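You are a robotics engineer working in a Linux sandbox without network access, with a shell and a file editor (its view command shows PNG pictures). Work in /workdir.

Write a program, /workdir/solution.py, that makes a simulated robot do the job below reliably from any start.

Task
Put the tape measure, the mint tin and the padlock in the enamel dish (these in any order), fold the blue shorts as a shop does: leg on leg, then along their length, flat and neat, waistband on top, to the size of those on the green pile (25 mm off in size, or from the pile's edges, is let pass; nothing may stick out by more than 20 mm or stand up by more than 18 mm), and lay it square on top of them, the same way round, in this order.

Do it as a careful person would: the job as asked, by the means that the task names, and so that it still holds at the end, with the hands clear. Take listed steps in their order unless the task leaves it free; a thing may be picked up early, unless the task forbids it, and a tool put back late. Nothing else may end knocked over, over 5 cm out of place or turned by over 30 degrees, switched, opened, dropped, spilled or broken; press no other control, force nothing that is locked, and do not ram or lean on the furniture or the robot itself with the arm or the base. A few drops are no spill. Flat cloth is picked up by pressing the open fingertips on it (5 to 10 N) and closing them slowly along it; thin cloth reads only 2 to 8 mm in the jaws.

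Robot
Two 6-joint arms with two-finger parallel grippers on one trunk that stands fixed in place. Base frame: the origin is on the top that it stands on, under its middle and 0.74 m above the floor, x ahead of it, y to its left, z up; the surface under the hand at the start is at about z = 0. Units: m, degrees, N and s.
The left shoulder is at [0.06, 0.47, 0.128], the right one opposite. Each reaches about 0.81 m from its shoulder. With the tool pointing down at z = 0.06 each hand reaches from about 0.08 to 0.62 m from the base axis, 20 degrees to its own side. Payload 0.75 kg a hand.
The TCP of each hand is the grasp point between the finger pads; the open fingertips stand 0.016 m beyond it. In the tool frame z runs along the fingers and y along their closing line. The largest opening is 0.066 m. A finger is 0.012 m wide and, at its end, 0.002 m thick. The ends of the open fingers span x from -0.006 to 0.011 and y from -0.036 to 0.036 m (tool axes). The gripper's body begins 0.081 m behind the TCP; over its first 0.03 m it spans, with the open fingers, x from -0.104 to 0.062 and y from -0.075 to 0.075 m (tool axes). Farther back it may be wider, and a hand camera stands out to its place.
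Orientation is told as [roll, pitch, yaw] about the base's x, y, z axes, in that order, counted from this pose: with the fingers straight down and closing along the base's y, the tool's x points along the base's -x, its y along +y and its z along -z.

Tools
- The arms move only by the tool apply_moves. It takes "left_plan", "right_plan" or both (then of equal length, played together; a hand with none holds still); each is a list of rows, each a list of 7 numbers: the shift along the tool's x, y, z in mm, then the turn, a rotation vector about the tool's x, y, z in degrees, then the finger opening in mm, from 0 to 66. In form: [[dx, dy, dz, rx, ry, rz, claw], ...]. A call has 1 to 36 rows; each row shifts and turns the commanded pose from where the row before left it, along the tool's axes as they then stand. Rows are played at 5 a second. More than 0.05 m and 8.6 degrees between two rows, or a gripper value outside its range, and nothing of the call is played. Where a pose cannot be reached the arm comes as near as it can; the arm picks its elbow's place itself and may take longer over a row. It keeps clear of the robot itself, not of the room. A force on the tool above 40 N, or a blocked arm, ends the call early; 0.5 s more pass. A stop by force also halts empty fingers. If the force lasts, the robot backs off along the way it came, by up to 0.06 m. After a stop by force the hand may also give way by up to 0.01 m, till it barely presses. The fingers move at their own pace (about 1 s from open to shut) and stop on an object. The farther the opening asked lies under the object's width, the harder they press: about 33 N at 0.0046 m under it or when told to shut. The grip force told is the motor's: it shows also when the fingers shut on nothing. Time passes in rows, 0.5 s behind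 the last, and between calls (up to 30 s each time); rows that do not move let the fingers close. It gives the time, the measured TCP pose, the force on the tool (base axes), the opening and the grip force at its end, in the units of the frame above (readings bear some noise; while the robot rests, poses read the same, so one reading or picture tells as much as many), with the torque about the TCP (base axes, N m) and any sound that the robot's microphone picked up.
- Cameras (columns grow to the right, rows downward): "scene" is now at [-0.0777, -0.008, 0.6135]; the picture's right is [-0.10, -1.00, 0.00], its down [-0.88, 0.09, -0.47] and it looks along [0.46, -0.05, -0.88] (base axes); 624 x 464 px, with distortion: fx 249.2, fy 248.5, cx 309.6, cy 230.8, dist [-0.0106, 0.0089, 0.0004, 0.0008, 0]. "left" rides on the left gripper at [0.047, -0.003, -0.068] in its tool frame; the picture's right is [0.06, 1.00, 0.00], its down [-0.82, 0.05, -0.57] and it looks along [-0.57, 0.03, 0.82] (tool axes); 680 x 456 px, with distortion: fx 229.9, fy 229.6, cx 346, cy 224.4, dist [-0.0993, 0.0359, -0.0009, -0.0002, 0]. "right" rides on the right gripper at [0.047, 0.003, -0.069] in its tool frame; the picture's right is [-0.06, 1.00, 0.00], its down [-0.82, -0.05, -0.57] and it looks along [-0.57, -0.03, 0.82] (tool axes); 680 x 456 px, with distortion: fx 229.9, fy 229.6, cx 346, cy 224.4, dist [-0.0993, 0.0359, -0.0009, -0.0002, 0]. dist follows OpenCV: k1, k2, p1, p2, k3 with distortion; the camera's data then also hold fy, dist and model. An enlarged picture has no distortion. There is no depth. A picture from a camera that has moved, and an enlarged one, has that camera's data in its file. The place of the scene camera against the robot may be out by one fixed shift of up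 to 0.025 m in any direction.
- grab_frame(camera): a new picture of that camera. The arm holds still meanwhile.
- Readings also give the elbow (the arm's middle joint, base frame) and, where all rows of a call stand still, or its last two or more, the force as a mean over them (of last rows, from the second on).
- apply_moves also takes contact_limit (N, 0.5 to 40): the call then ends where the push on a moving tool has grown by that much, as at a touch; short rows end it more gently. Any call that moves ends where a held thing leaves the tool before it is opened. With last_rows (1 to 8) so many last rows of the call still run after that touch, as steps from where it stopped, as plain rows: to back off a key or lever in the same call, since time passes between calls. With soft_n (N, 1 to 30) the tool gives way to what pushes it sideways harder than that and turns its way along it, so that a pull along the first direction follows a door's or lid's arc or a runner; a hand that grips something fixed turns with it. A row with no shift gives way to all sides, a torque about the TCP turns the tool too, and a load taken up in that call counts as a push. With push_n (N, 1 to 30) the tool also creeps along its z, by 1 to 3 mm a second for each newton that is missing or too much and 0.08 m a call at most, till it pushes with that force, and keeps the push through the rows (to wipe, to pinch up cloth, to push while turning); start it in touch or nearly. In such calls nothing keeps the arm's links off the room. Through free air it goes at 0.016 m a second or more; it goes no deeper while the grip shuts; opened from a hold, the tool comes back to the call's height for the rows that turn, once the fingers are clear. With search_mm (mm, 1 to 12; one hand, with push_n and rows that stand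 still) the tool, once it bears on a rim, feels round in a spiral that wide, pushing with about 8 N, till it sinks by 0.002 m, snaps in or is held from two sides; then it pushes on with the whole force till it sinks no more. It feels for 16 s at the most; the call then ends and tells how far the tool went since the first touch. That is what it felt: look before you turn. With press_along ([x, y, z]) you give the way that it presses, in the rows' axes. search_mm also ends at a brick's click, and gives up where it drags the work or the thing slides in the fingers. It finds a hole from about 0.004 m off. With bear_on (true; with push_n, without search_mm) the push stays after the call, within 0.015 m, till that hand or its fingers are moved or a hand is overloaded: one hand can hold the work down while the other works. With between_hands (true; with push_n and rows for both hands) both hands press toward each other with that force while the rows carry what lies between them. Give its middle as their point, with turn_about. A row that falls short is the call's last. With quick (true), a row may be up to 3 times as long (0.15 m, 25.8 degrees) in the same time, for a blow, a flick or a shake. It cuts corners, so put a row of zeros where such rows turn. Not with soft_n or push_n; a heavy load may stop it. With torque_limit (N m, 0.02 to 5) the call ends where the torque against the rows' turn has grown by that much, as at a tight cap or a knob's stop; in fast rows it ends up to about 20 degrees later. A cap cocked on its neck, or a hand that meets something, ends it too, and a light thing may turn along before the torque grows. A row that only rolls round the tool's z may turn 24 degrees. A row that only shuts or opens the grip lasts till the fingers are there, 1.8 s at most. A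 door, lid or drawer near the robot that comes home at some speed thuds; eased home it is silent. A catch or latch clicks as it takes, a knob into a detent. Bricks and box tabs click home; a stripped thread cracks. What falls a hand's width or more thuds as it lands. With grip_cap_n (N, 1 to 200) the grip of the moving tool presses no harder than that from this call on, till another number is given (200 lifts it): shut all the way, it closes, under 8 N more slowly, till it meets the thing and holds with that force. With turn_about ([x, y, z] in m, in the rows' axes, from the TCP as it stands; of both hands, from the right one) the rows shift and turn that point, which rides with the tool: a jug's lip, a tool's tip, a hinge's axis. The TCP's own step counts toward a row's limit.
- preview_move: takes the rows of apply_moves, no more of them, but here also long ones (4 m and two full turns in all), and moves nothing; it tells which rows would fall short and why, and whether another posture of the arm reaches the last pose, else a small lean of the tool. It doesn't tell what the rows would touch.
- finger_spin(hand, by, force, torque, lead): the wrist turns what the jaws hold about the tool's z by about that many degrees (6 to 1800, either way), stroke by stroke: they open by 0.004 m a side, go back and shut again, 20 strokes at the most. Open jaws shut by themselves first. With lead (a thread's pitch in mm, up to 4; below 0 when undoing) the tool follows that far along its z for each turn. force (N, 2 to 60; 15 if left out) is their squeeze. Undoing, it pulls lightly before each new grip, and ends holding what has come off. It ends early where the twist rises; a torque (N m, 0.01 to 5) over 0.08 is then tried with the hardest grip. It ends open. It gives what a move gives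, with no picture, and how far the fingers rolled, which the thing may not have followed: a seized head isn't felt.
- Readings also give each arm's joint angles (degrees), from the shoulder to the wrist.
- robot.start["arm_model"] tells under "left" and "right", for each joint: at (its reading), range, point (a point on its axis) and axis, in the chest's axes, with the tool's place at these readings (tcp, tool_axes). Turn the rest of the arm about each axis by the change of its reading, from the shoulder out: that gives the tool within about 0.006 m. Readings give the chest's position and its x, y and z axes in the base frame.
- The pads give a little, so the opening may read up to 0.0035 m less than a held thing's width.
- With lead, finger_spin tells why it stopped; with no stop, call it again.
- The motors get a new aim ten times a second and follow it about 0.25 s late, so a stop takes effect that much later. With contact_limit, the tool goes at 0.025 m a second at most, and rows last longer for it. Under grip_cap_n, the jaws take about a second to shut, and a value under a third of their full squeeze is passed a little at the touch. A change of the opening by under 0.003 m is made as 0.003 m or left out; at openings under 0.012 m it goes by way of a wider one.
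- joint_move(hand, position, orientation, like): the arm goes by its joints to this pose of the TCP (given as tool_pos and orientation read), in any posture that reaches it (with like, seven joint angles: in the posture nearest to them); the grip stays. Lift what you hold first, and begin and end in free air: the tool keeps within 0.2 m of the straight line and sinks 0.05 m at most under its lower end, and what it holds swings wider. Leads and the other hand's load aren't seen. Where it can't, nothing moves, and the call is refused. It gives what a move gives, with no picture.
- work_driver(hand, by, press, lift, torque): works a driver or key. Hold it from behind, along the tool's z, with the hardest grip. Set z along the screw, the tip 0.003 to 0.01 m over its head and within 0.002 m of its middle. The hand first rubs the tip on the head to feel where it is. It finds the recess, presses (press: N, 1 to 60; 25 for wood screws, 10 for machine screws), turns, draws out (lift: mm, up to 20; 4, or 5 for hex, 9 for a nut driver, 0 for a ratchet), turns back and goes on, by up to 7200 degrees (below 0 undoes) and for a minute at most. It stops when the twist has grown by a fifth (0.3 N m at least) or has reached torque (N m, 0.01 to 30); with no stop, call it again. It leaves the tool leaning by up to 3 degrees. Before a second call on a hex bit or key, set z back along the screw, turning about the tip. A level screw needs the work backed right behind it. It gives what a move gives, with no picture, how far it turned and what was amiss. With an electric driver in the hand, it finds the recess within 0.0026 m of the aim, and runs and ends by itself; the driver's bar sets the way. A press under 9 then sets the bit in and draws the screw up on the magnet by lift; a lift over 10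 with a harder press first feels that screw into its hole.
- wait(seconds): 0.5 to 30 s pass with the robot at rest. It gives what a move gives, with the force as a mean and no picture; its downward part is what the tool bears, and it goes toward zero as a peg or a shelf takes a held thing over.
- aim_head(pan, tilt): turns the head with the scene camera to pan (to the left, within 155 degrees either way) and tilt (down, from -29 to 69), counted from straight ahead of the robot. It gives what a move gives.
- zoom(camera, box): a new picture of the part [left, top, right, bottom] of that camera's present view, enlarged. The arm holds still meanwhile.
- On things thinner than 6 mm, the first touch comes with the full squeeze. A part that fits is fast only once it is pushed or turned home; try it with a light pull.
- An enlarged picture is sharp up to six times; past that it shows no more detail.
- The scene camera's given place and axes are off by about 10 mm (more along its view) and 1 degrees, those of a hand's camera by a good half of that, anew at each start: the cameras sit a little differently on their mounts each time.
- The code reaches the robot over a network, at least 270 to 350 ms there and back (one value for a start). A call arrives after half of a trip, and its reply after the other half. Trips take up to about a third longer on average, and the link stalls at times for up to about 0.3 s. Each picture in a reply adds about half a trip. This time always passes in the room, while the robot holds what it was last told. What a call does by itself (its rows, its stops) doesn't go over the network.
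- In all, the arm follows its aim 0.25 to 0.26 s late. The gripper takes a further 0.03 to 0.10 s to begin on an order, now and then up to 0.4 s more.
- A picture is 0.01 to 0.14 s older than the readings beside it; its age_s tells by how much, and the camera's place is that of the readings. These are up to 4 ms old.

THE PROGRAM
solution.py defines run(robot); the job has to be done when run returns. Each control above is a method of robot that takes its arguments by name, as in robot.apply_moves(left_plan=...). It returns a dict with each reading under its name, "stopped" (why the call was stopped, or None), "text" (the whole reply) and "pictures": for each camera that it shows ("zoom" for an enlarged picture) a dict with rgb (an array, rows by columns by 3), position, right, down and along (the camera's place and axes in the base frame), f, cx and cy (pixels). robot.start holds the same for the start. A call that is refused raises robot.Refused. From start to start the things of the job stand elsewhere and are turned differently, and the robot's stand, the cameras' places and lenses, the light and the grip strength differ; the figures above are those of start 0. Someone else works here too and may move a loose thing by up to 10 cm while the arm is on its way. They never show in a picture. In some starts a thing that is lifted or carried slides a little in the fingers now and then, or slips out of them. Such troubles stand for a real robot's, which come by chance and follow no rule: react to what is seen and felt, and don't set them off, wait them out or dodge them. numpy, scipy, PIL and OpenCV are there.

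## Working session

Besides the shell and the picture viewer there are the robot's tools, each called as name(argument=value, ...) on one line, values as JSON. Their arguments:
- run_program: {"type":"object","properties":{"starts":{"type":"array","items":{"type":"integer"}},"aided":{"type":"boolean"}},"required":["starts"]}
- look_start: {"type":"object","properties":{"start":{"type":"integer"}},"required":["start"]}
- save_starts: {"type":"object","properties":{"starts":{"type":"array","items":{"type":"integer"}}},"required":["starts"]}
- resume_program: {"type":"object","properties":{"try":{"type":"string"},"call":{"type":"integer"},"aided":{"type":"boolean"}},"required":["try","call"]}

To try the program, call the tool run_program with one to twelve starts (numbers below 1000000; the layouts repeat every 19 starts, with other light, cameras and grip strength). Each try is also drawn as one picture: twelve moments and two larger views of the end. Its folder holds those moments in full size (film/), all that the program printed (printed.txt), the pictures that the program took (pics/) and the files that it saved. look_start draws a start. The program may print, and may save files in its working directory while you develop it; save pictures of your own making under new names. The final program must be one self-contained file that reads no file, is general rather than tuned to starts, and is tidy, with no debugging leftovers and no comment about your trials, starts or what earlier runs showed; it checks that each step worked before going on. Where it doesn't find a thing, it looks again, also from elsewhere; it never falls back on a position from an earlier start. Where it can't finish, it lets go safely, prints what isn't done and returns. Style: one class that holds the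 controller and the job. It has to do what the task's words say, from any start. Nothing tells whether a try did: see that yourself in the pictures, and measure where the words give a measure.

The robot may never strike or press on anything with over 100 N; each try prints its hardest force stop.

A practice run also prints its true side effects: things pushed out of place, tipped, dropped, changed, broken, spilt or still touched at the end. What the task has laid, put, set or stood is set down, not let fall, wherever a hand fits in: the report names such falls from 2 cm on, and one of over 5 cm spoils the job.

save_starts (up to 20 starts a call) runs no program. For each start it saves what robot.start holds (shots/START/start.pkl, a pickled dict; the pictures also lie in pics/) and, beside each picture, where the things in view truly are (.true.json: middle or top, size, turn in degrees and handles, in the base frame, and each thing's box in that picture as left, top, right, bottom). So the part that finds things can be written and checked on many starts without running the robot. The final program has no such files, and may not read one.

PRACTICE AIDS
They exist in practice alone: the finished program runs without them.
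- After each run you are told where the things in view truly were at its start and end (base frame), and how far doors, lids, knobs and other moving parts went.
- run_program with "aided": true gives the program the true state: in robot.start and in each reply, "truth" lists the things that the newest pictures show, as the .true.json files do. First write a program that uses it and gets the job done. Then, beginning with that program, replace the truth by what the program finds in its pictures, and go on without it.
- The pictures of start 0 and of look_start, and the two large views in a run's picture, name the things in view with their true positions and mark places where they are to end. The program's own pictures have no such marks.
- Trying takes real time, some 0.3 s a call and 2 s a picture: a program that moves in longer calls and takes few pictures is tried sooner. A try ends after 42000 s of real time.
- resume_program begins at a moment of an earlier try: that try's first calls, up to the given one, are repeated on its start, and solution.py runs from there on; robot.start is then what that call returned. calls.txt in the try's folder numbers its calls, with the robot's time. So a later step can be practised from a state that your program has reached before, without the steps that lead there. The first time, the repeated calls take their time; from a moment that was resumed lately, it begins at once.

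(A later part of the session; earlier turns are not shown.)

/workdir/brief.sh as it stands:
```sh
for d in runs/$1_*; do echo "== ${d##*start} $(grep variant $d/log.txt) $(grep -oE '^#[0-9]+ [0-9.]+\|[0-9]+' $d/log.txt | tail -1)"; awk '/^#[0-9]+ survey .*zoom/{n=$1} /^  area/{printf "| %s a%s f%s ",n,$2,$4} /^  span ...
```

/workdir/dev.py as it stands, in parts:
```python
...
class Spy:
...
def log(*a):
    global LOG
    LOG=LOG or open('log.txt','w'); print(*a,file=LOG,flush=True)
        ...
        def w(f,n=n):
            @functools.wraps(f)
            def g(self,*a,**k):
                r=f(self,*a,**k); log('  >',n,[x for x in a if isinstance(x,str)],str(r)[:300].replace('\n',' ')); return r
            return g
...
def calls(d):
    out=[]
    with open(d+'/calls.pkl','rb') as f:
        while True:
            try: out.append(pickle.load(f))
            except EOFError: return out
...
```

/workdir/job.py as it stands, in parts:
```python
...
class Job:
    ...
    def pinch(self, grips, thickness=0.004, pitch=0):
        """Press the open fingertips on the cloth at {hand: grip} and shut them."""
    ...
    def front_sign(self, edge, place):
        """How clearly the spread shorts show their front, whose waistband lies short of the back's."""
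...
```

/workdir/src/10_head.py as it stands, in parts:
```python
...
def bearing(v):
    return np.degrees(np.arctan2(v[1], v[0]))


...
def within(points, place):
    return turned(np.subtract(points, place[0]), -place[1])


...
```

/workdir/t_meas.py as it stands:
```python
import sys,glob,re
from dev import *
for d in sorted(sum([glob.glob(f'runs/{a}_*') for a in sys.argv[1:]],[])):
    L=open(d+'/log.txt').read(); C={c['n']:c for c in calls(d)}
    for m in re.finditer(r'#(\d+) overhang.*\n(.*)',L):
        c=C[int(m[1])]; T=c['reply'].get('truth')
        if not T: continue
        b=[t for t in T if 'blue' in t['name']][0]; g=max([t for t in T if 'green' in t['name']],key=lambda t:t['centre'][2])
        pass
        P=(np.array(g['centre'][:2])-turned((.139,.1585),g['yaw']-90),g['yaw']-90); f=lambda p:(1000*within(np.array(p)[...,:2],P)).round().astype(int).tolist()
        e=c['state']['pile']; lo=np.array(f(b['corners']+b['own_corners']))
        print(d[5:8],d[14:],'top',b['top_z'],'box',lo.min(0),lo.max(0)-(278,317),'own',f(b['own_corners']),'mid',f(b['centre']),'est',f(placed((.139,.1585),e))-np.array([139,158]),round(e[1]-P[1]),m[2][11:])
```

run_program(starts=[152,155,157,158,159,162,163,165,166,167,168,170], aided=true)

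```text
start 152: the program ran to its end; ended at 488 s after 248 calls; force stops 0; side effects: none; picture: runs/039_start152/film.png
truly, at the start (base frame, m): tape measure middle [0.599, -0.27, 0.01], turned 73.0 degrees; pocket dish top [0.31, -0.36, 0.004], turned 90.0 degrees; mint tin middle [0.535, -0.19, 0.009], turned -136.0 degrees; padlock middle [0.454, -0.405, 0.008], turned -123.0 degrees; blue shorts middle [0.348, 0.095, 0.029], its own corners (two of the hem, then the upper outer ends) [[0.425, 0.04, 0.008], [0.425, 0.157, 0.001], [0.272, 0.11, 0.002], [0.384, 0.003, 0.005]], the middle of its top edge [0.278, 0.004, 0.002], 20% lying open; enamel dish middle [0.31, -0.36, 0.013], turned 90.0 degrees
truly, at the end (base frame, m): tape measure middle [0.283, -0.34, 0.014], turned -179.0 degrees; pocket dish top [0.311, -0.36, 0.004], turned 90.0 degrees; mint tin middle [0.352, -0.366, 0.013], turned -87.0 degrees; padlock middle [0.284, -0.385, 0.012], turned 93.0 degrees; blue shorts middle [0.418, 0.475, 0.042], its own corners (two of the hem, then the upper outer ends) [[0.34, 0.632, 0.034], [0.32, 0.63, 0.043], [0.264, 0.511, 0.042], [0.262, 0.508, 0.059]], the middle of its top edge [0.285, 0.33, 0.04], 31% lying open; enamel dish middle [0.311, -0.36, 0.013], turned 90.0 degrees; folded green shorts middle [0.401, 0.493, 0.024], turned 98.0 degrees; folded green shorts middle [0.404, 0.496, 0.008], turned 97.0 degrees

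start 155: the program ran to its end; ended at 382 s after 212 calls; force stops 0; side effects: none; picture: runs/039_start155/film.png
truly, at the start (base frame, m): tape measure middle [0.331, -0.191, 0.01], turned 76.0 degrees; pocket dish top [0.26, -0.31, 0.004], turned 90.0 degrees; mint tin middle [0.512, -0.233, 0.009], turned -101.0 degrees; padlock middle [0.427, -0.399, 0.008], turned 100.0 degrees; blue shorts middle [0.367, 0.13, 0.029], its own corners (two of the hem, then the upper outer ends) [[0.441, 0.071, 0.008], [0.447, 0.188, 0.001], [0.292, 0.148, 0.002], [0.399, 0.037, 0.005]], the middle of its top edge [0.293, 0.042, 0.002], 20% lying open; enamel dish middle [0.26, -0.31, 0.013], turned 90.0 degrees
truly, at the end (base frame, m): tape measure middle [0.234, -0.285, 0.014], turned 88.0 degrees; pocket dish top [0.263, -0.31, 0.004], turned 90.0 degrees; mint tin middle [0.302, -0.308, 0.013], turned -94.0 degrees; padlock middle [0.235, -0.335, 0.012], turned 88.0 degrees; blue shorts middle [0.376, 0.531, 0.044], its own corners (two of the hem, then the upper outer ends) [[0.304, 0.655, 0.033], [0.277, 0.698, 0.013], [0.242, 0.598, 0.054], [0.23, 0.486, 0.068]], the middle of its top edge [0.262, 0.436, 0.034], 31% lying open; folded green shorts middle [0.363, 0.543, 0.024], turned 97.0 degrees; folded green shorts middle [0.367, 0.541, 0.008], turned 97.0 degrees; enamel dish middle [0.263, -0.31, 0.013], turned 90.0 degrees

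start 157: the program ran to its end; ended at 381 s after 210 calls; force stops 0; side effects: none; picture: runs/039_start157/film.png
truly, at the start (base frame, m): tape measure middle [0.393, -0.428, 0.01], turned -7.0 degrees; pocket dish top [0.26, -0.31, 0.004], turned 90.0 degrees; mint tin middle [0.418, -0.257, 0.009], turned 69.0 degrees; padlock middle [0.484, -0.143, 0.008], turned 164.0 degrees; blue shorts middle [0.337, 0.089, 0.029], its own corners (two of the hem, then the upper outer ends) [[0.417, 0.039, 0.008], [0.41, 0.156, 0.001], [0.26, 0.098, 0.002], [0.379, -0.001, 0.005]], the middle of its top edge [0.273, -0.007, 0.002], 20% lying open; enamel dish middle [0.26, -0.31, 0.013], turned 90.0 degrees
truly, at the end (base frame, m): tape measure middle [0.228, -0.283, 0.014], turned 88.0 degrees; pocket dish top [0.26, -0.31, 0.004], turned 90.0 degrees; mint tin middle [0.3, -0.309, 0.013], turned 87.0 degrees; padlock middle [0.23, -0.336, 0.012], turned 87.0 degrees; blue shorts middle [0.379, 0.578, 0.042], its own corners (two of the hem, then the upper outer ends) [[0.3, 0.729, 0.033], [0.3, 0.754, 0.044], [0.221, 0.617, 0.048], [0.225, 0.593, 0.057]], the middle of its top edge [0.244, 0.428, 0.038], 31% lying open; folded green shorts middle [0.36, 0.6, 0.024], turned 96.0 degrees; folded green shorts middle [0.364, 0.605, 0.008], turned 95.0 degrees; enamel dish middle [0.26, -0.31, 0.013], turned 90.0 degrees

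start 158: the program ran to its end; ended at 558 s after 290 calls; force stops 0; side effects: none; picture: runs/039_start158/film.png
truly, at the start (base frame, m): tape measure middle [0.448, -0.416, 0.01], turned 154.0 degrees; pocket dish top [0.31, -0.36, 0.004], turned 90.0 degrees; mint tin middle [0.556, -0.415, 0.009], turned 147.0 degrees; padlock middle [0.522, -0.324, 0.008], turned 76.0 degrees; blue shorts middle [0.378, 0.015, 0.029], its own corners (two of the hem, then the upper outer ends) [[0.411, -0.075, 0.008], [0.477, 0.022, 0.001], [0.324, 0.069, 0.002], [0.357, -0.082, 0.005]], the middle of its top edge [0.269, -0.022, 0.002], 20% lying open; folded green shorts middle [0.372, 0.485, 0.024], turned 97.0 degrees; folded green shorts middle [0.377, 0.495, 0.008], turned 94.0 degrees; enamel dish middle [0.31, -0.36, 0.013], turned 90.0 degrees
truly, at the end (base frame, m): tape measure middle [0.28, -0.339, 0.014], turned -93.0 degrees; pocket dish top [0.31, -0.36, 0.004], turned 90.0 degrees; mint tin middle [0.353, -0.363, 0.013], turned -95.0 degrees; padlock middle [0.278, -0.385, 0.012], turned 85.0 degrees; blue shorts middle [0.396, -0.009, 0.018], its own corners (two of the hem, then the upper outer ends) [[0.524, -0.125, 0.001], [0.552, 0.015, 0.006], [0.167, 0.085, 0.009], [0.413, 0.067, 0.016]], the middle of its top edge [0.263, 0.077, 0.007], 38% lying open; folded green shorts middle [0.365, 0.472, 0.024], turned 91.0 degrees; enamel dish middle [0.31, -0.36, 0.013], turned 90.0 degrees; folded green shorts middle [0.371, 0.476, 0.008], turned 90.0 degrees
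Looking at the shorts again: the cloth slipped.
Looking at the shorts again: the cloth slipped.
Looking at the shorts again: the fingers came up empty.
Looking at the shorts again: they do not lie leg on leg.
Looking at the shorts again: the fingers came up empty.
Looking at the shorts again: they do not lie leg on leg.
STOP time

start 159: the program ran to its end; ended at 427 s after 232 calls; force stops 0; side effects: none; picture: runs/039_start159/film.png
truly, at the start (base frame, m): tape measure middle [0.567, -0.36, 0.01], turned -29.0 degrees; pocket dish top [0.38, -0.334, 0.004], turned -29.0 degrees; mint tin middle [0.529, -0.228, 0.009], turned 160.0 degrees; padlock middle [0.607, -0.278, 0.008], turned -13.0 degrees; blue shorts middle [0.337, 0.067, 0.029], its own corners (two of the hem, then the upper outer ends) [[0.395, -0.009, 0.008], [0.429, 0.102, 0.001], [0.269, 0.102, 0.002], [0.344, -0.032, 0.005]], the middle of its top edge [0.243, 0.0, 0.002], 20% lying open; enamel dish middle [0.38, -0.334, 0.013], turned -29.0 degrees; folded green shorts middle [0.347, 0.385, 0.024], turned 97.0 degrees; folded green shorts middle [0.352, 0.394, 0.008], turned 94.0 degrees
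truly, at the end (base frame, m): tape measure middle [0.353, -0.349, 0.014], turned -26.0 degrees; pocket dish top [0.384, -0.333, 0.004], turned -29.0 degrees; mint tin middle [0.404, -0.302, 0.013], turned 154.0 degrees; padlock middle [0.396, -0.369, 0.012], turned 151.0 degrees; blue shorts middle [0.338, 0.373, 0.043], its own corners (two of the hem, then the upper outer ends) [[0.283, 0.481, 0.037], [0.281, 0.558, 0.019], [0.194, 0.437, 0.03], [0.192, 0.371, 0.058]], the middle of its top edge [0.199, 0.257, 0.032], 31% lying open; enamel dish middle [0.384, -0.333, 0.013], turned -29.0 degrees; folded green shorts middle [0.341, 0.387, 0.024], turned 94.0 degrees; folded green shorts middle [0.346, 0.393, 0.008], turned 93.0 degrees; clay flower pot middle [-0.11, 0.62, 0.05], turned 90.0 degrees
Looking at the shorts again: the fingers came up empty.

start 162: the program ran to its end; ended at 440 s after 231 calls; force stops 0; side effects: none; picture: runs/039_start162/film.png
truly, at the start (base frame, m): tape measure middle [0.528, -0.382, 0.01], turned 67.0 degrees; pocket dish top [0.392, -0.389, 0.004], turned 81.0 degrees; mint tin middle [0.421, -0.15, 0.009], turned -42.0 degrees; padlock middle [0.548, -0.252, 0.008], turned 18.0 degrees; blue shorts middle [0.404, 0.053, 0.029], its own corners (two of the hem, then the upper outer ends) [[0.456, -0.026, 0.008], [0.499, 0.083, 0.001], [0.339, 0.094, 0.002], [0.405, -0.046, 0.005]], the middle of its top edge [0.306, -0.007, 0.002], 20% lying open; enamel dish middle [0.392, -0.389, 0.013], turned 81.0 degrees
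truly, at the end (base frame, m): tape measure middle [0.368, -0.364, 0.014], turned 171.0 degrees; pocket dish top [0.393, -0.391, 0.004], turned 81.0 degrees; mint tin middle [0.435, -0.398, 0.013], turned 84.0 degrees; padlock middle [0.362, -0.416, 0.012], turned 84.0 degrees; blue shorts middle [0.376, 0.405, 0.042], its own corners (two of the hem, then the upper outer ends) [[0.381, 0.57, 0.033], [0.377, 0.593, 0.037], [0.263, 0.51, 0.04], [0.259, 0.508, 0.06]], the middle of its top edge [0.186, 0.353, 0.039], 31% lying open; enamel dish middle [0.393, -0.391, 0.013], turned 81.0 degrees; folded green shorts middle [0.366, 0.436, 0.024], turned 69.0 degrees; folded green shorts middle [0.365, 0.43, 0.008], turned 68.0 degrees; clay flower pot middle [-0.11, 0.62, 0.05], turned 90.0 degrees

start 163: the program ran to its end; ended at 411 s after 219 calls; force stops 0; side effects: none; picture: runs/039_start163/film.png
truly, at the start (base frame, m): tape measure middle [0.53, -0.176, 0.01], turned -29.0 degrees; pocket dish top [0.31, -0.36, 0.004], turned 90.0 degrees; mint tin middle [0.398, -0.163, 0.009], turned 122.0 degrees; padlock middle [0.507, -0.384, 0.008], turned 34.0 degrees; blue shorts middle [0.385, 0.028, 0.029], its own corners (two of the hem, then the upper outer ends) [[0.414, -0.062, 0.008], [0.484, 0.031, 0.001], [0.333, 0.085, 0.002], [0.359, -0.067, 0.005]], the middle of its top edge [0.274, -0.003, 0.002], 20% lying open; folded green shorts middle [0.355, 0.506, 0.024], turned 93.0 degrees; folded green shorts middle [0.362, 0.518, 0.008], turned 90.0 degrees; enamel dish middle [0.31, -0.36, 0.013], turned 90.0 degrees
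truly, at the end (base frame, m): tape measure middle [0.28, -0.337, 0.014], turned 0.0 degrees; pocket dish top [0.31, -0.36, 0.004], turned 90.0 degrees; mint tin middle [0.348, -0.358, 0.013], turned 94.0 degrees; padlock middle [0.284, -0.384, 0.012], turned 94.0 degrees; blue shorts middle [0.365, 0.5, 0.043], its own corners (two of the hem, then the upper outer ends) [[0.315, 0.61, 0.034], [0.309, 0.668, 0.026], [0.209, 0.546, 0.047], [0.215, 0.527, 0.061]], the middle of its top edge [0.223, 0.359, 0.038], 30% lying open; folded green shorts middle [0.345, 0.504, 0.024], turned 94.0 degrees; folded green shorts middle [0.35, 0.509, 0.008], turned 92.0 degrees; enamel dish middle [0.31, -0.36, 0.013], turned 90.0 degrees
Looking at the shorts again: the cloth slipped.

start 165: the program ran to its end; ended at 462 s after 232 calls; force stops 0; side effects: none; picture: runs/039_start165/film.png
truly, at the start (base frame, m): tape measure middle [0.498, -0.328, 0.01], turned -109.0 degrees; pocket dish top [0.26, -0.36, 0.004], turned 90.0 degrees; mint tin middle [0.267, -0.472, 0.009], turned 22.0 degrees; padlock middle [0.417, -0.266, 0.008], turned 136.0 degrees; blue shorts middle [0.337, 0.065, 0.029], its own corners (two of the hem, then the upper outer ends) [[0.393, -0.012, 0.008], [0.43, 0.1, 0.001], [0.27, 0.103, 0.002], [0.343, -0.033, 0.005]], the middle of its top edge [0.242, 0.001, 0.002], 20% lying open; folded green shorts middle [0.335, 0.487, 0.024], turned 108.0 degrees; folded green shorts middle [0.342, 0.489, 0.008], turned 105.0 degrees; enamel dish middle [0.26, -0.36, 0.013], turned 90.0 degrees
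truly, at the end (base frame, m): tape measure middle [0.244, -0.332, 0.014], turned -6.0 degrees; pocket dish top [0.266, -0.36, 0.004], turned 90.0 degrees; mint tin middle [0.309, -0.358, 0.013], turned 90.0 degrees; padlock middle [0.236, -0.39, 0.012], turned 95.0 degrees; blue shorts middle [0.249, 0.092, 0.012], its own corners (two of the hem, then the upper outer ends) [[0.495, 0.002, 0.002], [0.278, -0.089, 0.009], [0.149, 0.285, 0.004], [0.371, 0.249, 0.009]], the middle of its top edge [0.278, 0.265, 0.004], 49% lying open; folded green shorts middle [0.327, 0.496, 0.024], turned 108.0 degrees; folded green shorts middle [0.336, 0.494, 0.008], turned 106.0 degrees; enamel dish middle [0.266, -0.36, 0.013], turned 90.0 degrees; clay flower pot middle [-0.16, 0.62, 0.05], turned 90.0 degrees
Looking at the shorts again: the cloth slipped.
STOP time

start 166: the program ran to its end; ended at 332 s after 183 calls; force stops 0; side effects: line shorts on the floor; picture: runs/039_start166/film.png
truly, at the start (base frame, m): tape measure middle [0.496, -0.394, 0.01], turned 89.0 degrees; pocket dish top [0.26, -0.31, 0.004], turned 90.0 degrees; mint tin middle [0.413, -0.193, 0.009], turned 94.0 degrees; padlock middle [0.419, -0.361, 0.008], turned 104.0 degrees; blue shorts middle [0.225, 0.079, 0.029], its own corners (two of the hem, then the upper outer ends) [[0.305, 0.028, 0.008], [0.298, 0.145, 0.001], [0.148, 0.088, 0.002], [0.267, -0.011, 0.005]], the middle of its top edge [0.16, -0.017, 0.002], 20% lying open; folded green shorts middle [0.36, 0.544, 0.024], turned 92.0 degrees; folded green shorts middle [0.366, 0.557, 0.008], turned 90.0 degrees; enamel dish middle [0.26, -0.31, 0.013], turned 90.0 degrees
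truly, at the end (base frame, m): tape measure middle [0.239, -0.289, 0.014], turned 179.0 degrees; pocket dish top [0.263, -0.31, 0.004], turned 90.0 degrees; mint tin middle [0.304, -0.309, 0.013], turned 87.0 degrees; padlock middle [0.236, -0.338, 0.012], turned 91.0 degrees; blue shorts middle [0.66, -0.056, -0.717], its own corners (two of the hem, then the upper outer ends) [[0.839, -0.033, -0.735], [0.614, -0.104, -0.738], [0.512, -0.098, -0.717], [0.616, -0.21, -0.717]], the middle of its top edge [0.56, -0.104, -0.695], 33% lying open; folded green shorts middle [0.355, 0.525, 0.024], turned 89.0 degrees; folded green shorts middle [0.362, 0.531, 0.008], turned 88.0 degrees; enamel dish middle [0.263, -0.31, 0.013], turned 90.0 degrees
Looking at the shorts again: the cloth slipped.
Not done: the shorts folded and on the pile, the last look at the dish (the blue shorts were not found).

start 167: the program ran to its end; ended at 494 s after 249 calls; force stops 0; side effects: none; picture: runs/039_start167/film.png
truly, at the start (base frame, m): tape measure middle [0.462, -0.444, 0.01], turned -65.0 degrees; pocket dish top [0.31, -0.31, 0.004], turned 90.0 degrees; mint tin middle [0.593, -0.2, 0.009], turned 30.0 degrees; padlock middle [0.44, -0.085, 0.008], turned -83.0 degrees; blue shorts middle [0.324, 0.136, 0.029], its own corners (two of the hem, then the upper outer ends) [[0.406, 0.088, 0.008], [0.395, 0.205, 0.001], [0.247, 0.142, 0.002], [0.369, 0.048, 0.005]], the middle of its top edge [0.263, 0.038, 0.002], 20% lying open; enamel dish middle [0.31, -0.31, 0.013], turned 90.0 degrees
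truly, at the end (base frame, m): tape measure middle [0.284, -0.29, 0.014], turned -1.0 degrees; pocket dish top [0.309, -0.311, 0.004], turned 90.0 degrees; mint tin middle [0.353, -0.314, 0.013], turned 89.0 degrees; padlock middle [0.284, -0.34, 0.012], turned 92.0 degrees; blue shorts middle [0.339, 0.091, 0.006], its own corners (two of the hem, then the upper outer ends) [[0.545, 0.36, 0.001], [0.557, -0.169, 0.013], [0.123, -0.067, 0.018], [0.109, 0.285, 0.009]], the middle of its top edge [0.114, 0.12, 0.002], 82% lying open; folded green shorts middle [0.328, 0.443, 0.024], turned 92.0 degrees; folded green shorts middle [0.335, 0.449, 0.008], turned 90.0 degrees; enamel dish middle [0.309, -0.311, 0.013], turned 90.0 degrees
Looking at the shorts again: the cloth slipped.
Looking at the shorts again: they do not lie leg on leg.
Looking at the shorts again: the cloth slipped.
STOP time

start 168: the program ran to its end; ended at 464 s after 239 calls; force stops 0; side effects: none; picture: runs/039_start168/film.png
truly, at the start (base frame, m): tape measure middle [0.518, -0.327, 0.01], turned 97.0 degrees; pocket dish top [0.26, -0.31, 0.004], turned 90.0 degrees; mint tin middle [0.334, -0.116, 0.009], turned 34.0 degrees; padlock middle [0.406, -0.401, 0.008], turned 139.0 degrees; blue shorts middle [0.282, 0.111, 0.029], its own corners (two of the hem, then the upper outer ends) [[0.35, 0.045, 0.008], [0.368, 0.161, 0.001], [0.209, 0.136, 0.002], [0.304, 0.015, 0.005]], the middle of its top edge [0.199, 0.031, 0.002], 20% lying open; enamel dish middle [0.26, -0.31, 0.013], turned 90.0 degrees
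truly, at the end (base frame, m): tape measure middle [0.227, -0.283, 0.014], turned 174.0 degrees; pocket dish top [0.26, -0.31, 0.004], turned 90.0 degrees; mint tin middle [0.302, -0.307, 0.013], turned 85.0 degrees; padlock middle [0.226, -0.332, 0.012], turned 86.0 degrees; blue shorts middle [0.359, 0.514, 0.042], its own corners (two of the hem, then the upper outer ends) [[0.306, 0.65, 0.033], [0.318, 0.709, 0.029], [0.25, 0.629, 0.048], [0.217, 0.567, 0.044]], the middle of its top edge [0.204, 0.45, 0.033], 32% lying open; folded green shorts middle [0.361, 0.529, 0.024], turned 82.0 degrees; folded green shorts middle [0.361, 0.529, 0.008], turned 80.0 degrees; enamel dish middle [0.26, -0.31, 0.013], turned 90.0 degrees

start 170: the program ran to its end; ended at 458 s after 234 calls; force stops 0; side effects: none; picture: runs/039_start170/film.png
truly, at the start (base frame, m): tape measure middle [0.589, -0.346, 0.01], turned 68.0 degrees; pocket dish top [0.31, -0.36, 0.004], turned 90.0 degrees; mint tin middle [0.475, -0.236, 0.009], turned 104.0 degrees; padlock middle [0.589, -0.203, 0.008], turned 75.0 degrees; blue shorts middle [0.289, 0.009, 0.029], its own corners (two of the hem, then the upper outer ends) [[0.356, -0.059, 0.008], [0.376, 0.057, 0.001], [0.217, 0.036, 0.002], [0.309, -0.088, 0.005]], the middle of its top edge [0.204, -0.07, 0.002], 20% lying open; enamel dish middle [0.31, -0.36, 0.013], turned 90.0 degrees
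truly, at the end (base frame, m): tape measure middle [0.282, -0.338, 0.014], turned 176.0 degrees; pocket dish top [0.314, -0.361, 0.004], turned 90.0 degrees; mint tin middle [0.351, -0.356, 0.013], turned 87.0 degrees; padlock middle [0.285, -0.384, 0.012], turned 88.0 degrees; blue shorts middle [0.299, 0.044, 0.011], its own corners (two of the hem, then the upper outer ends) [[0.113, -0.173, 0.001], [0.276, 0.285, 0.001], [0.529, 0.108, 0.006], [0.495, -0.085, 0.012]], the middle of its top edge [0.476, 0.09, 0.001], 60% lying open; folded green shorts middle [0.316, 0.449, 0.024], turned 95.0 degrees; enamel dish middle [0.314, -0.361, 0.013], turned 90.0 degrees; folded green shorts middle [0.321, 0.45, 0.008], turned 95.0 degrees
STOP time
```

```bash
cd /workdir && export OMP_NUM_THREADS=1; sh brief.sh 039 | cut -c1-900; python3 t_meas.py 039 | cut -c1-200
```

```text
== 152  #243 482.6|3065
| #77 a.22 f.256 s.212 d.42 any | #89 a.35 f.264 s.317 d.28 legs | #104 a.41 f.257 s.349 d.26 legs | #119 a.42 f.218 s.545 d.28 legs | #136 a.64 f.162 s.346 d.47 waist | #159 a.96 f.017 front.033 | #175 a.49 f.249 | #185 a.49 f.249 | #193 a.49 f.248  held [-.0024 -.0077  .0046 -.0129] free [-.0044 -.0054  .0033 -.0144] free [-.0042 -.0074  .003  -.0143] ACC True 
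== 155  #207 377.4|2098
| #80 a.22 f.247 s.509 d.42 any | #95 a.58 f.156 s.305 d.47 waist | #117 a.95 f.018 front.033 | #133 a.48 f.246 | #143 a.48 f.259 | #156 a.48 f.259  held [-.0015  .0184  .0058 -.0218] held [-.0029 -.0074  .0011 -.0045] free [-.005  -.0073  .     -.0041] free [-.0053 -.0082  .     -.0032] ACC True 
== 157  #205 376.6|1973
| #83 a.22 f.256 s.506 d.42 any | #98 a.60 f.159 s.357 d.47 waist | #121 a.96 f.015 front.032 | #137 a.50 f.251 | #147 a.50 f.252 | #160 a.50 f.252  held [-.0029  .0091  .0108 -.0014] free [-.0028  .0097  .008  -.0021] free [-.0022  .0066  .0085 -.0021] ACC True 
== 158  #285 553.4|3457
| #86 a.22 f.230 !cloth-slipped | #100 a.24 f.269 s.331 d.41 any | #112 a.47 f.191 s.422 d.39 legs | #127 a.55 f.161 s.332 d.47 waist | #149 a.88 f.054 front.033 s.349 d.47 waist | #168 a.91 f.021 front.023 !cloth-slipped | #183 a.32 f.277 s.473 d.40 any | #198 a.57 f.159 s.373 d.47 waist | #222 a.92 f.023 front.033 !fingers-came | #237 a.91 f.023 !do-not | #243 a.91 f.023 front.032 !fingers-came | #258 a.92 f.022 !do-not | #264 a.92 f.022 front.033 SHAKE | #277 a.39 f.262 !- 
== 159  #227 422.5|2650
| #77 a.22 f.260 s.295 d.38 any | #90 a.39 f.215 s.541 d.39 legs | #107 a.64 f.157 s.333 d.47 waist | #129 a.95 f.015 front.031 | #147 a.49 f.250 | #157 a.49 f.250 | #170 a.50 f.250 !fingers-came | #184 a.49 f.251 | #187 a.49 f.252  held [ .0133 -.0011  .002   .0063] free [ .0125 -.0011 -.0108  .0024] free [ .0122 -.0024 -.0153  .0009] ACC True 
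== 162  #226 434.9|2899
| #77 a.22 f.260 s.218 d.36 any | #91 a.42 f.209 s.318 d.32 legs | #107 a.51 f.176 s.531 d.38 legs | #123 a.63 f.160 s.335 d.47 waist | #146 a.95 f.023 front.031 | #162 a.50 f.251 | #172 a.50 f.251 | #180 a.50 f.251  held [ .005  -.017   .0138  .0248] held [-.0022 -.0004  .0183 -.0018] free [-.0024  .0027  .0093 -.0055] free [-.0015 -.0018  .0083 -.0036] ACC True 
== 163  #214 406.4|2583
| #77 a.22 f.228 s.365 d.38 !cloth-slipped | #93 a.39 f.206 s.542 d.29 legs | #109 a.59 f.173 s.343 d.47 waist | #131 a.95 f.020 front.033 | #147 a.51 f.249 | #157 a.50 f.253 | #170 a.49 f.253  held [-.0021  .0033  .0075  .0072] free [-.0021  .0044  .0068  .0052] free [-.0039 -.0179  .0058 -.0002] ACC True 
== 165  #227 457.0|3124
| #77 a.22 f.258 s.236 d.38 any | #91 a.42 f.192 s.303 d.47 waist | #112 a.85 f.049 front.007 s.318 d.47 across | #125 a.51 f.161 s.320 d.47 waist | #143 a.92 f.027 front.036 !cloth-slipped | #156 a.35 f.237 s.519 d.46 waist | #173 a.53 f.167 s.544 d.40 legs | #185 a.41 f.250 SHAKE any | #200 a.30 f.195 s.370 d.47 any | #215 a.50 f.154 !- 
== 166  #181 329.6|1902
| #77 a.21 f.234 s.503 d.45 any | #92 a.53 f.215 s.333 d.45 waist | #114 a.77 f.078 s.545 d.47 legs | #126 a.72 f.182 s.351 d.45 waist | #149 a.93 f.021 front.027 !cloth-slipped !blue-shorts !blue-shorts 
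== 167  #244 488.8|3165
| #91 a.21 f.245 s.485 d.41 any | #106 a.55 f.157 s.485 d.42 legs | #122 a.62 f.163 s.311 d.47 waist | #144 a.96 f.017 front.030 !cloth-slipped | #153 a.96 f.017 !do-not | #159 a.96 f.016 front.032 !cloth-slipped | #172 a.28 f.273 SHAKE | #183 a.32 f.242 s.385 d.33 any | #198 a.43 f.179 s.182 d.47 legs | #213 a.52 f.272 s.328 d.47 waist | #236 a.93 f.028 front.005 !- 
== 168  #234 458.3|3062
| #77 a.21 f.256 s.239 d.37 any | #89 a.35 f.224 s.271 d.33 legs | #104 a.40 f.257 s.513 d.29 legs | #121 a.62 f.158 s.352 d.47 waist | #143 a.94 f.018 front.030 | #159 a.52 f.247 | #169 a.51 f.246 | #182 a.50 f.246  held [-.      .019   .0034 -.0157] held [ .0044  .0132 -.0091 -.0088] held [ .0036  .0081 -.0063 -.0063] free [ .0013  .007  -.0101 -.0063] free [ .0008  .0073 -.0097 -.006 ] ACC True 
== 170  #229 453.1|3043
| #87 a.21 f.262 s.226 d.36 any | #99 a.39 f.225 s.203 d.47 waist | #114 a.57 f.250 s.454 d.47 legs | #128 a.61 f.146 s.463 d.47 any | #143 a.55 f.162 s.190 d.47 legs | #159 a.55 f.210 s.467 d.33 legs | #175 a.55 f.152 SHAKE any | #191 a.32 f.257 s.432 d.43 any | #206 a.60 f.149 s.486 d.43 legs | #222 a.64 f.160 !- 
039 152 top 0.066 box [ 1 12] [ -9 -11] own [[98, 304], [79, 306], [3, 196], [1, 187]] mid [152, 140] est [1 1] -1  held [-0.0024 -0.0077  0.0046 -0.0129]
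039 152 top 0.065 box [ 2 10] [ -7 -12] own [[98, 304], [78, 305], [7, 193], [4, 180]] mid [154, 137] est [1 1] -1  free [-0.0044 -0.0054  0.0033 -0.0144]
039 152 top 0.065 box [ 3 10] [  1 -12] own [[98, 304], [78, 305], [6, 196], [4, 193]] mid [154, 139] est [1 1] -1  free [-0.0042 -0.0074  0.003  -0.0143]
039 155 top 0.072 box [ -6 -15] [-10  -1] own [[112, 267], [67, 304], [18, 197], [-6, 101]] mid [150, 128] est [ 1 -2] -2  held [-0.0015  0.0184  0.0058 -0.0218]
039 155 top 0.07 box [-2  7] [-11  16] own [[95, 276], [77, 321], [25, 216], [-2, 118]] mid [148, 144] est [ 1 -2] -2  held [-0.0029 -0.0074  0.0011 -0.0045]
039 155 top 0.07 box [-1  7] [-2 16] own [[95, 276], [78, 322], [27, 216], [-1, 117]] mid [151, 143] est [ 1 -2] -2  free [-0.005  -0.0073  0.     -0.0041]
039 155 top 0.068 box [0 8] [-2 17] own [[94, 276], [74, 322], [26, 228], [0, 118]] mid [150, 144] est [ 1 -2] -2  free [-0.0053 -0.0082  0.     -0.0032]
039 157 top 0.065 box [ 3 -4] [-1 -1] own [[93, 293], [97, 316], [3, 188], [5, 158]] mid [155, 133] est [0 3] -2  held [-0.0029  0.0091  0.0108 -0.0014]
039 157 top 0.065 box [ 3 -4] [-2  0] own [[93, 293], [97, 317], [3, 188], [5, 157]] mid [155, 133] est [0 3] -2  free [-0.0028  0.0097  0.008  -0.0021]
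039 157 top 0.062 box [ 3 -1] [-3  0] own [[93, 293], [96, 317], [3, 190], [4, 167]] mid [155, 134] est [0 3] -2  free [-0.0022  0.0066  0.0085 -0.0021]
039 159 top 0.072 box [-13  10] [-14  20] own [[88, 255], [98, 335], [-4, 220], [-13, 146]] mid [135, 143] est [-1  0] -2  held [ 0.0133 -0.0011  0.002   0.0063]
039 159 top 0.074 box [-12   6] [-4 19] own [[87, 255], [95, 333], [-4, 219], [-12, 146]] mid [135, 143] est [-1  0] -2  free [ 0.0125 -0.0011 -0.0108  0.0024]
039 159 top 0.07 box [-12   5] [-9 21] own [[87, 256], [91, 334], [-5, 219], [-11, 153]] mid [134, 144] est [-1  0] -2  free [ 0.0122 -0.0024 -0.0153  0.0009]
039 162 top 0.065 box [ 2 22] [4 7] own [[100, 317], [88, 324], [8, 195], [7, 186]] mid [156, 149] est [1 2] 0  held [ 0.005  -0.017   0.0138  0.0248]
039 162 top 0.069 box [5 1] [ 9 -1] own [[105, 288], [94, 310], [14, 178], [13, 169]] mid [160, 131] est [1 2] 0  held [-0.0022 -0.0004  0.0183 -0.0018]
039 162 top 0.068 box [ 4 -1] [ 4 -1] own [[105, 288], [93, 310], [15, 178], [15, 167]] mid [160, 130] est [1 2] 0  free [-0.0024  0.0027  0.0093 -0.0055]
039 162 top 0.069 box [ 2 -1] [ 7 -1] own [[105, 288], [93, 310], [15, 190], [13, 187]] mid [160, 133] est [1 2] 0  free [-0.0015 -0.0018  0.0083 -0.0036]
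039 163 top 0.068 box [ 4 -1] [-6  8] own [[116, 257], [123, 325], [6, 192], [12, 149]] mid [157, 133] est [0 1] -2  held [-0.0021  0.0033  0.0075  0.0072]
039 163 top 0.07 box [ 3 -2] [-5  8] own [[116, 257], [121, 325], [6, 192], [11, 150]] mid [157, 133] est [0 1] -2  free [-0.0021  0.0044  0.0068  0.0052]
039 163 top 0.07 box [ 5 17] [-8 21] own [[116, 266], [114, 325], [5, 210], [10, 191]] mid [158, 153] est [0 1] -2  free [-0.0039 -0.0179  0.0058 -0.0002]
039 168 top 0.07 box [-13 -17] [-18  -8] own [[64, 255], [62, 309], [8, 215], [-10, 153]] mid [138, 126] est [-7  4] -2  held [-0.      0.019   0.0034 -0.0157]
039 168 top 0.07 box [-17 -13] [-20   3] own [[60, 262], [63, 320], [11, 230], [-14, 164]] mid [134, 135] est [-7  4] -2  held [ 0.0044  0.0132 -0.0091 -0.0088]
039 168 top 0.073 box [-18  -7] [-13  12] own [[68, 272], [71, 329], [17, 241], [-10, 170]] mid [137, 140] est [-7  4] -2  held [ 0.0036  0.0081 -0.0063 -0.0063]
039 168 top 0.07 box [-14  -6] [-12  13] own [[68, 272], [72, 330], [16, 241], [-10, 171]] mid [138, 142] est [-7  4] -2  free [ 0.0013  0.007  -0.0101 -0.0063]
039 168 top 0.071 box [-15  -2] [-12  13] own [[68, 272], [72, 330], [15, 242], [-9, 177]] mid [139, 143] est [-7  4] -2  free [ 0.0008  0.0073 -0.0097 -0.006 ]
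```

```bash
cd /workdir && show(){ awk -v a=$2 -v b=$3 '/^#/{n=substr($1,2)+0} n>=a&&n<=b' runs/039_start$1/log.txt | grep -v -E "_scene.png" | sed -E 's/ \(\[\[.*//; s/0\././g; s/ +/ /g' | cut -c1-150; echo; }; show 166 150 166; show 167 145 166; show 165 144 150; show 158 169 176
```

```text
#150 front_sign 179_zoom.png
 > front_sign [] .02662304975092411
 > seam_ends [] {'left': array([ .0977, -.0589]), 'right': array([ .4909, -.2208])}
#151 27.4|1605 pinch l p=[ .096 -.051 .021] e=[-1. -. 1.] F=[.4, -.6, 11.4] w=34.7 
#151 27.4|1605 pinch r p=[ .488 -.22 .018] e=[-1. -4. -1.] F=[-1.7, -1.4, 12.1] w=36.4 
#152 272.3|1625 pinch l p=[ .095 -.04 .018] e=[-2. -2. -2.] F=[.8, -6.6, 6.9] w=.0 
#152 272.3|1625 pinch r p=[ .492 -.209 .022] e=[ 2. -7. 3.] F=[-.7, -2.5, 6.1] w=2.0 
#153 275.2|1649 pinch l p=[ .102 -.045 .026] e=[-3. 2. 7.] F=[.0, -.5, 1.7] w=42.2 
#154 277.0|1663 pinch l p=[ .103 -.035 .019] e=[-2. -1. -1.] F=[-.2, -7.2, 6.6] w=1.4 
 > side_lane [] -.19
#155 282.0|1709 carry l p=[ .151 -.224 .116] e=[-3. 4. -7.] F=[-1.6, 8.6, -2.3] w=.0 
#155 282.0|1709 carry r p=[ .538 -.384 .287] e=[ . 1. -6.] F=[-6.6, -.4, -4.6] w=2.0 
 setback the cloth slipped
#156 283.6|1725 park l p=[ .152 -.225 .122] e=[-2. 4. -8.] F=[-.7, 9.1, -1.1] w=36.0 
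#158 295.7|1834 let_go r p=[ .251 -.048 .105] e=[ 9. -6. -3.] F=[4.0, 3.6, -.3] w=2.0 
#159 297.0|1847 let_go r p=[ .2 -.052 .058] e=[1. -2. 2.] F=[2.2, 1.3, .9] w=2.0 
#160 298.8|1865 park r p=[ .194 -.053 .114] e=[ 4. -3. -16.] F=[.3, 1.0, -2.6] w=36.0 
#162 find_pile 193_zoom.png
#164 303.7|1878 park l p=[.221 .659 .235] e=[ 1. -1. -5.] F=[.3, .6, -.5] w=36.0 
#164 303.7|1878 park r p=[ .302 -.52 .296] e=[ 2. . -5.] F=[3.0, -.3, 1.4] w=36.0 

#145 front_sign 172_zoom.png
 > front_sign [] .030273186042904854
 > seam_ends [] {'left': array([ .1185, -.0912]), 'right': array([ .5271, -.2054])}
#146 27.3|1400 pinch l p=[ .118 -.082 .02 ] e=[-1. 1. .] F=[.3, -2.9, 12.1] w=34.8 
#146 27.3|1400 pinch r p=[ .526 -.205 .019] e=[ 1. -4. -1.] F=[-1.0, -.9, 14.1] w=36.6 
#147 272.3|1425 pinch l p=[ .117 -.072 .019] e=[-2. -1. -1.] F=[.1, -8.6, 9.5] w=3.0 
#147 272.3|1425 pinch r p=[ .527 -.194 .021] e=[ 1. -7. 1.] F=[-5.6, -4.6, 7.6] w=2.1 
 > side_lane [] -.19
#148 274.6|1449 carry l p=[ .116 -.05 .065] e=[ -2. 191. -101.] F=[-.6, 2.3, -.3] w=.0 stopped in row 5 (left hand): the held thing left the tool; the
#148 274.6|1449 carry r p=[ .526 -.166 .118] e=[ -13. 217. -17.] F=[1.4, .4, 1.1] w=2.1 stopped in row 5 (left hand): the held thing left the tool; th
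 setback the cloth slipped
#149 276.6|1460 park l p=[ .116 -.048 .118] e=[ . 2. -12.] F=[-.4, .4, -1.9] w=36.0 
#149 276.6|1460 park r p=[ .525 -.166 .13 ] e=[-1. -1. .] F=[-5.7, -3.0, -1.6] w=36.3 
#153 survey 181_zoom.png
 area .96 flat .017 strip .235
 setback they do not lie leg on leg
#154 284.8|1468 park l p=[.221 .66 .236] e=[ 1. -. -4.] F=[2.9, .7, 1.4] w=36.0 
#154 284.8|1468 park r p=[ .302 -.519 .296] e=[ 2. 1. -4.] F=[2.3, .7, 1.9] w=36.3 
#157 find_pile 185_zoom.png
#159 survey 187_zoom.png
 area .96 flat .016 strip .235
#160 front_sign 188_zoom.png
 > front_sign [] .031659383326768875
 > seam_ends [] {'left': array([ .1205, -.0833]), 'right': array([ .5422, -.2116])}
#161 294.3|1482 pinch l p=[ .121 -.075 .02 ] e=[1. . .] F=[.3, -1.9, 11.7] w=35.1 
#161 294.3|1482 pinch r p=[ .541 -.21 .019] e=[ 1. -3. -1.] F=[-.7, -1.7, 12.1] w=36.6 
#162 296.3|1504 pinch l p=[ .12 -.064 .019] e=[-1. -2. -1.] F=[1.0, -7.5, 7.2] w=.6 
#162 296.3|1504 pinch r p=[ .541 -.2 .019] e=[ 1. -6. -1.] F=[-5.6, -4.2, 5.1] w=2.4 
 > side_lane [] -.19
#163 302.0|1561 carry l p=[ .141 -.238 .15 ] e=[ 2. 1. -9.] F=[-1.0, -2.0, -.6] w=.0 stopped in row 20 (left hand): the held thing left the tool; the 
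#163 302.0|1561 carry r p=[ .552 -.383 .294] e=[ 1. 5. -2.] F=[-.1, .4, -.1] w=2.4 stopped in row 20 (left hand): the held thing left the tool; the co
 setback the cloth slipped
#164 303.8|1579 park l p=[ .141 -.238 .15 ] e=[ . . -.] F=[.0, -2.5, .5] w=36.0 
#166 315.6|1690 let_go r p=[ .273 -.042 .125] e=[ 4. -3. -1.] F=[2.6, 5.1, .7] w=2.4 

#144 front_sign 170_zoom.png
 > front_sign [] .0357491560280323
 > seam_ends [] {'left': array([ .1134, -.0761]), 'right': array([ .5423, -.1799])}
#145 264.5|1566 pinch l p=[ .115 -.067 .018] e=[ 2. 1. -1.] F=[.4, -2.6, 1.2] w=35.7 
#145 264.5|1566 pinch r p=[ .542 -.178 .02 ] e=[ 2. -3. 1.] F=[2.1, .0, 11.9] w=36.6 
#146 266.4|1586 pinch l p=[ .113 -.056 .017] e=[ 1. -1. -3.] F=[1.4, -8.0, 7.9] w=7.2 
#146 266.4|1586 pinch r p=[ .542 -.171 .022] e=[ 2. -9. 2.] F=[-6.6, -5.0, 6.6] w=5.8 
 > side_lane [] -.19
#147 27.6|1623 carry l p=[ .115 -.078 .142] e=[-19. 155. -5.] F=[.5, -2.0, .7] w=.0 stopped in row 14 (left hand): the held thing left the tool; the c
#147 27.6|1623 carry r p=[ .536 -.173 .255] e=[-12. 209. -27.] F=[-3.3, -2.5, -2.5] w=2.2 stopped in row 14 (left hand): the held thing left the tool;
 setback the cloth slipped
#148 272.4|1634 park l p=[ .115 -.078 .142] e=[. . .] F=[-.3, .4, -.2] w=36.0 
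#150 284.3|1728 let_go r p=[ .223 -.046 .087] e=[7. . 4.] F=[.2, 1.4, .4] w=2.2 

#169 front_sign 198_zoom.png
 > front_sign [] .02259367797523737
 > seam_ends [] {'left': array([ .1099, -.0933]), 'right': array([ .5325, -.2084])}
#170 318.5|1909 pinch l p=[ .11 -.085 .022] e=[. 1. 2.] F=[.2, -2.6, 14.0] w=34.6 
#170 318.5|1909 pinch r p=[ .53 -.206 .018] e=[-1. -3. -2.] F=[-1.0, -1.3, 12.6] w=36.0 
#171 32.4|1924 pinch l p=[ .109 -.074 .019] e=[-1. -1. -1.] F=[.5, -6.7, 7.9] w=.0 
#171 32.4|1924 pinch r p=[ .53 -.196 .017] e=[-1. -6. -3.] F=[-5.0, -3.7, 4.3] w=2.2 
#172 323.4|1956 pinch l p=[ .11 -.079 .022] e=[-6. 1. 2.] F=[-.9, -4.2, 8.3] w=41.4 
#173 325.3|1974 pinch l p=[ .109 -.068 .018] e=[-7. -1. -2.] F=[.4, -8.1, 6.8] w=.4 
 > side_lane [] -.19
#174 33.2|2030 carry l p=[ .131 -.239 .159] e=[-2. 1. -5.] F=[-.8, 8.2, -.7] w=.0 
#174 33.2|2030 carry r p=[ .546 -.38 .286] e=[-1. 4. -2.] F=[-5.9, .0, -4.3] w=2.2 
 setback the cloth slipped
#175 331.9|2053 park l p=[ .131 -.24 .159] e=[-2. -1. -5.] F=[.4, -3.5, 1.8] w=36.0 
```

```bash
cd /workdir && export OMP_NUM_THREADS=1 && cat > t_f1.py <<'E'
import sys,glob,re
from dev import *
for d in sorted(sum([glob.glob(f'runs/{a}_*') for a in sys.argv[1:]],[])):
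    L=open(d+'/log.txt').read(); C={c['n']:c for c in calls(d)}
    for m in re.finditer(r"#(\d+) front_sign.*\n.*\n  > seam_ends \[\] \{'left': array\(\[(.*?)\]\), 'right': array\(\[(.*?)\]\)\}\n#(\d+) [\d.|]+ pinch(.*\n.*\n.*\n.*\n(?:.*\n){0,9})",L):
        n=int(m[1]); T=[t for t in C[n]['reply'].get('truth',[]) if 'blue' in t['name']]
        if not T or n+3 not in C: continue
        oc=np.array(T[0]['own_corners']); w=min(oc[2:],key=lambda p:p[1]); w2=max(oc[2:],key=lambda p:p[1]); yaw=bearing(w2-w)-90
        est=np.array(eval(m[2])); r=C[n+1]['reply']; p=np.array(r['left_tool_pos'])
        k=n+2; ws=[]
        while k in C and C[k]['name']=='apply_moves' and len(ws)<8:
            r2=C[k]['reply']
            if 'push_n' in C[k]['kw'] and 'left_plan' in C[k]['kw']: ws.append('%.1f'%(1000*r2['left_grip_width']))
            if C[k]['aim']['left'][0][2]>.12 and C[k]['state']['claw']['left']==0: ws.append('-> %.1f'%(1000*r2['left_grip_width'])); break
            if r2['stopped']: ws.append('STOP %.1f'%(1000*r2['left_grip_width'])); break
            k+=1
        f=lambda q:(1000*within(q[:2],(w[:2],yaw))).round().astype(int).tolist()
        print(d[5:8],d[14:],n,'yaw %d z %d'%(yaw,1000*w[2]),'est',f(est),'tcp',f(p),'z %d'%(1000*p[2]),*ws)
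E
python3 t_f1.py 033 034 035 036 039 | awk '!(($2==139)&&c++>0)'
```

```text
035 115 143 yaw 0 z 22 est [7, -3] tcp [9, 4] z 18 8.1 -> 4.3
035 115 305 yaw 3 z 21 est [3, -12] tcp [-8, -1] z 19 5.3 -> 3.1
035 116 114 yaw -2 z 16 est [18, -10] tcp [19, 0] z 17 5.3 -> 2.8
035 117 124 yaw -6 z 10 est [15, 10] tcp [16, 19] z 24 7.3 -> 2.5
035 121 129 yaw -4 z 13 est [19, -1] tcp [20, 7] z 17 3.6 -> 3.1
035 122 108 yaw -2 z 10 est [18, 1] tcp [18, 10] z 20 7.0 -> 7.0
035 125 152 yaw 0 z 16 est [17, 8] tcp [19, 18] z 17 6.9 -> 2.9
035 126 253 yaw -2 z 16 est [16, 3] tcp [15, 13] z 17 6.6 -> 7.0
035 127 116 yaw -5 z 11 est [15, 5] tcp [12, 15] z 18 4.6 -> 2.6
035 129 115 yaw -6 z 16 est [13, 4] tcp [13, 13] z 20 4.2 -> 1.6
035 130 139 yaw -7 z 17 est [16, 4] tcp [14, 13] z 18 3.5 -> 2.8
035 132 149 yaw -3 z 11 est [16, 3] tcp [16, 12] z 23 5.9 -> 2.8
036 133 145 yaw -3 z 7 est [19, -5] tcp [20, 5] z 19 6.6 -> 4.2
036 134 130 yaw -3 z 9 est [18, -1] tcp [18, 8] z 16 7.7 -> 7.9
036 135 188 yaw 1 z 19 est [18, -1] tcp [7, 8] z 19 2.4 -> 1.6
036 137 126 yaw -3 z 14 est [16, 1] tcp [13, 12] z 16 7.7 -> 7.0
036 139 144 yaw -1 z 19 est [5, -14] tcp [-13, 31] z 90
036 141 131 yaw -1 z 13 est [19, 1] tcp [13, 10] z 20 5.4 -> 4.2
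036 142 131 yaw -4 z 4 est [19, -5] tcp [14, 3] z 18 3.9 -> 3.0
036 145 141 yaw -5 z 8 est [10, -1] tcp [11, 8] z 18 6.1 -> 2.9
036 147 165 yaw 3 z 11 est [6, -15] tcp [-1, -6] z 20 0.0 4.7 -> 4.7
036 150 112 yaw -2 z 16 est [22, -9] tcp [22, 1] z 16 6.3 -> 3.0
036 151 126 yaw -2 z 10 est [19, 0] tcp [16, 9] z 24 0.0 2.7 -> 0.0
036 151 181 yaw 0 z 9 est [19, 1] tcp [21, 10] z 24 4.3 -> 0.0
039 152 160 yaw 0 z 4 est [19, -3] tcp [20, 7] z 17 6.0 -> 3.9
039 155 118 yaw -4 z 12 est [17, 10] tcp [18, 18] z 25 5.6 -> 2.4
039 157 122 yaw -2 z 12 est [13, 6] tcp [13, 15] z 19 6.6 -> 4.6
039 158 169 yaw -4 z 5 est [17, -15] tcp [16, -6] z 22 0.0 0.4 -> 0.0
039 158 223 yaw -2 z 4 est [18, -15] tcp [15, -8] z 21 0.0 0.0 0.0
039 158 244 yaw -2 z 5 est [17, -17] tcp [20, -6] z 21 0.0 0.0 0.0
039 159 130 yaw -3 z 13 est [9, 1] tcp [9, 10] z 19 0.0 2.5 -> 2.5
039 162 147 yaw -3 z 11 est [14, 4] tcp [4, 12] z 21 4.2 -> 3.8
039 163 132 yaw 0 z 12 est [15, 8] tcp [6, 20] z 15 3.3 -> 3.0
039 165 144 yaw 6 z 12 est [-10, -18] tcp [-7, -9] z 18 7.2 -> 0.0
039 166 150 yaw -1 z 22 est [-4, 32] tcp [-5, 40] z 21 0.0 1.4 -> 0.0
039 167 145 yaw -2 z 14 est [14, 1] tcp [13, 10] z 20 3.0 -> 0.0
039 167 160 yaw -2 z 6 est [13, 5] tcp [14, 14] z 20 0.6 -> 0.0
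039 168 144 yaw -4 z 12 est [17, 1] tcp [17, 10] z 18 5.8 -> 2.5
```

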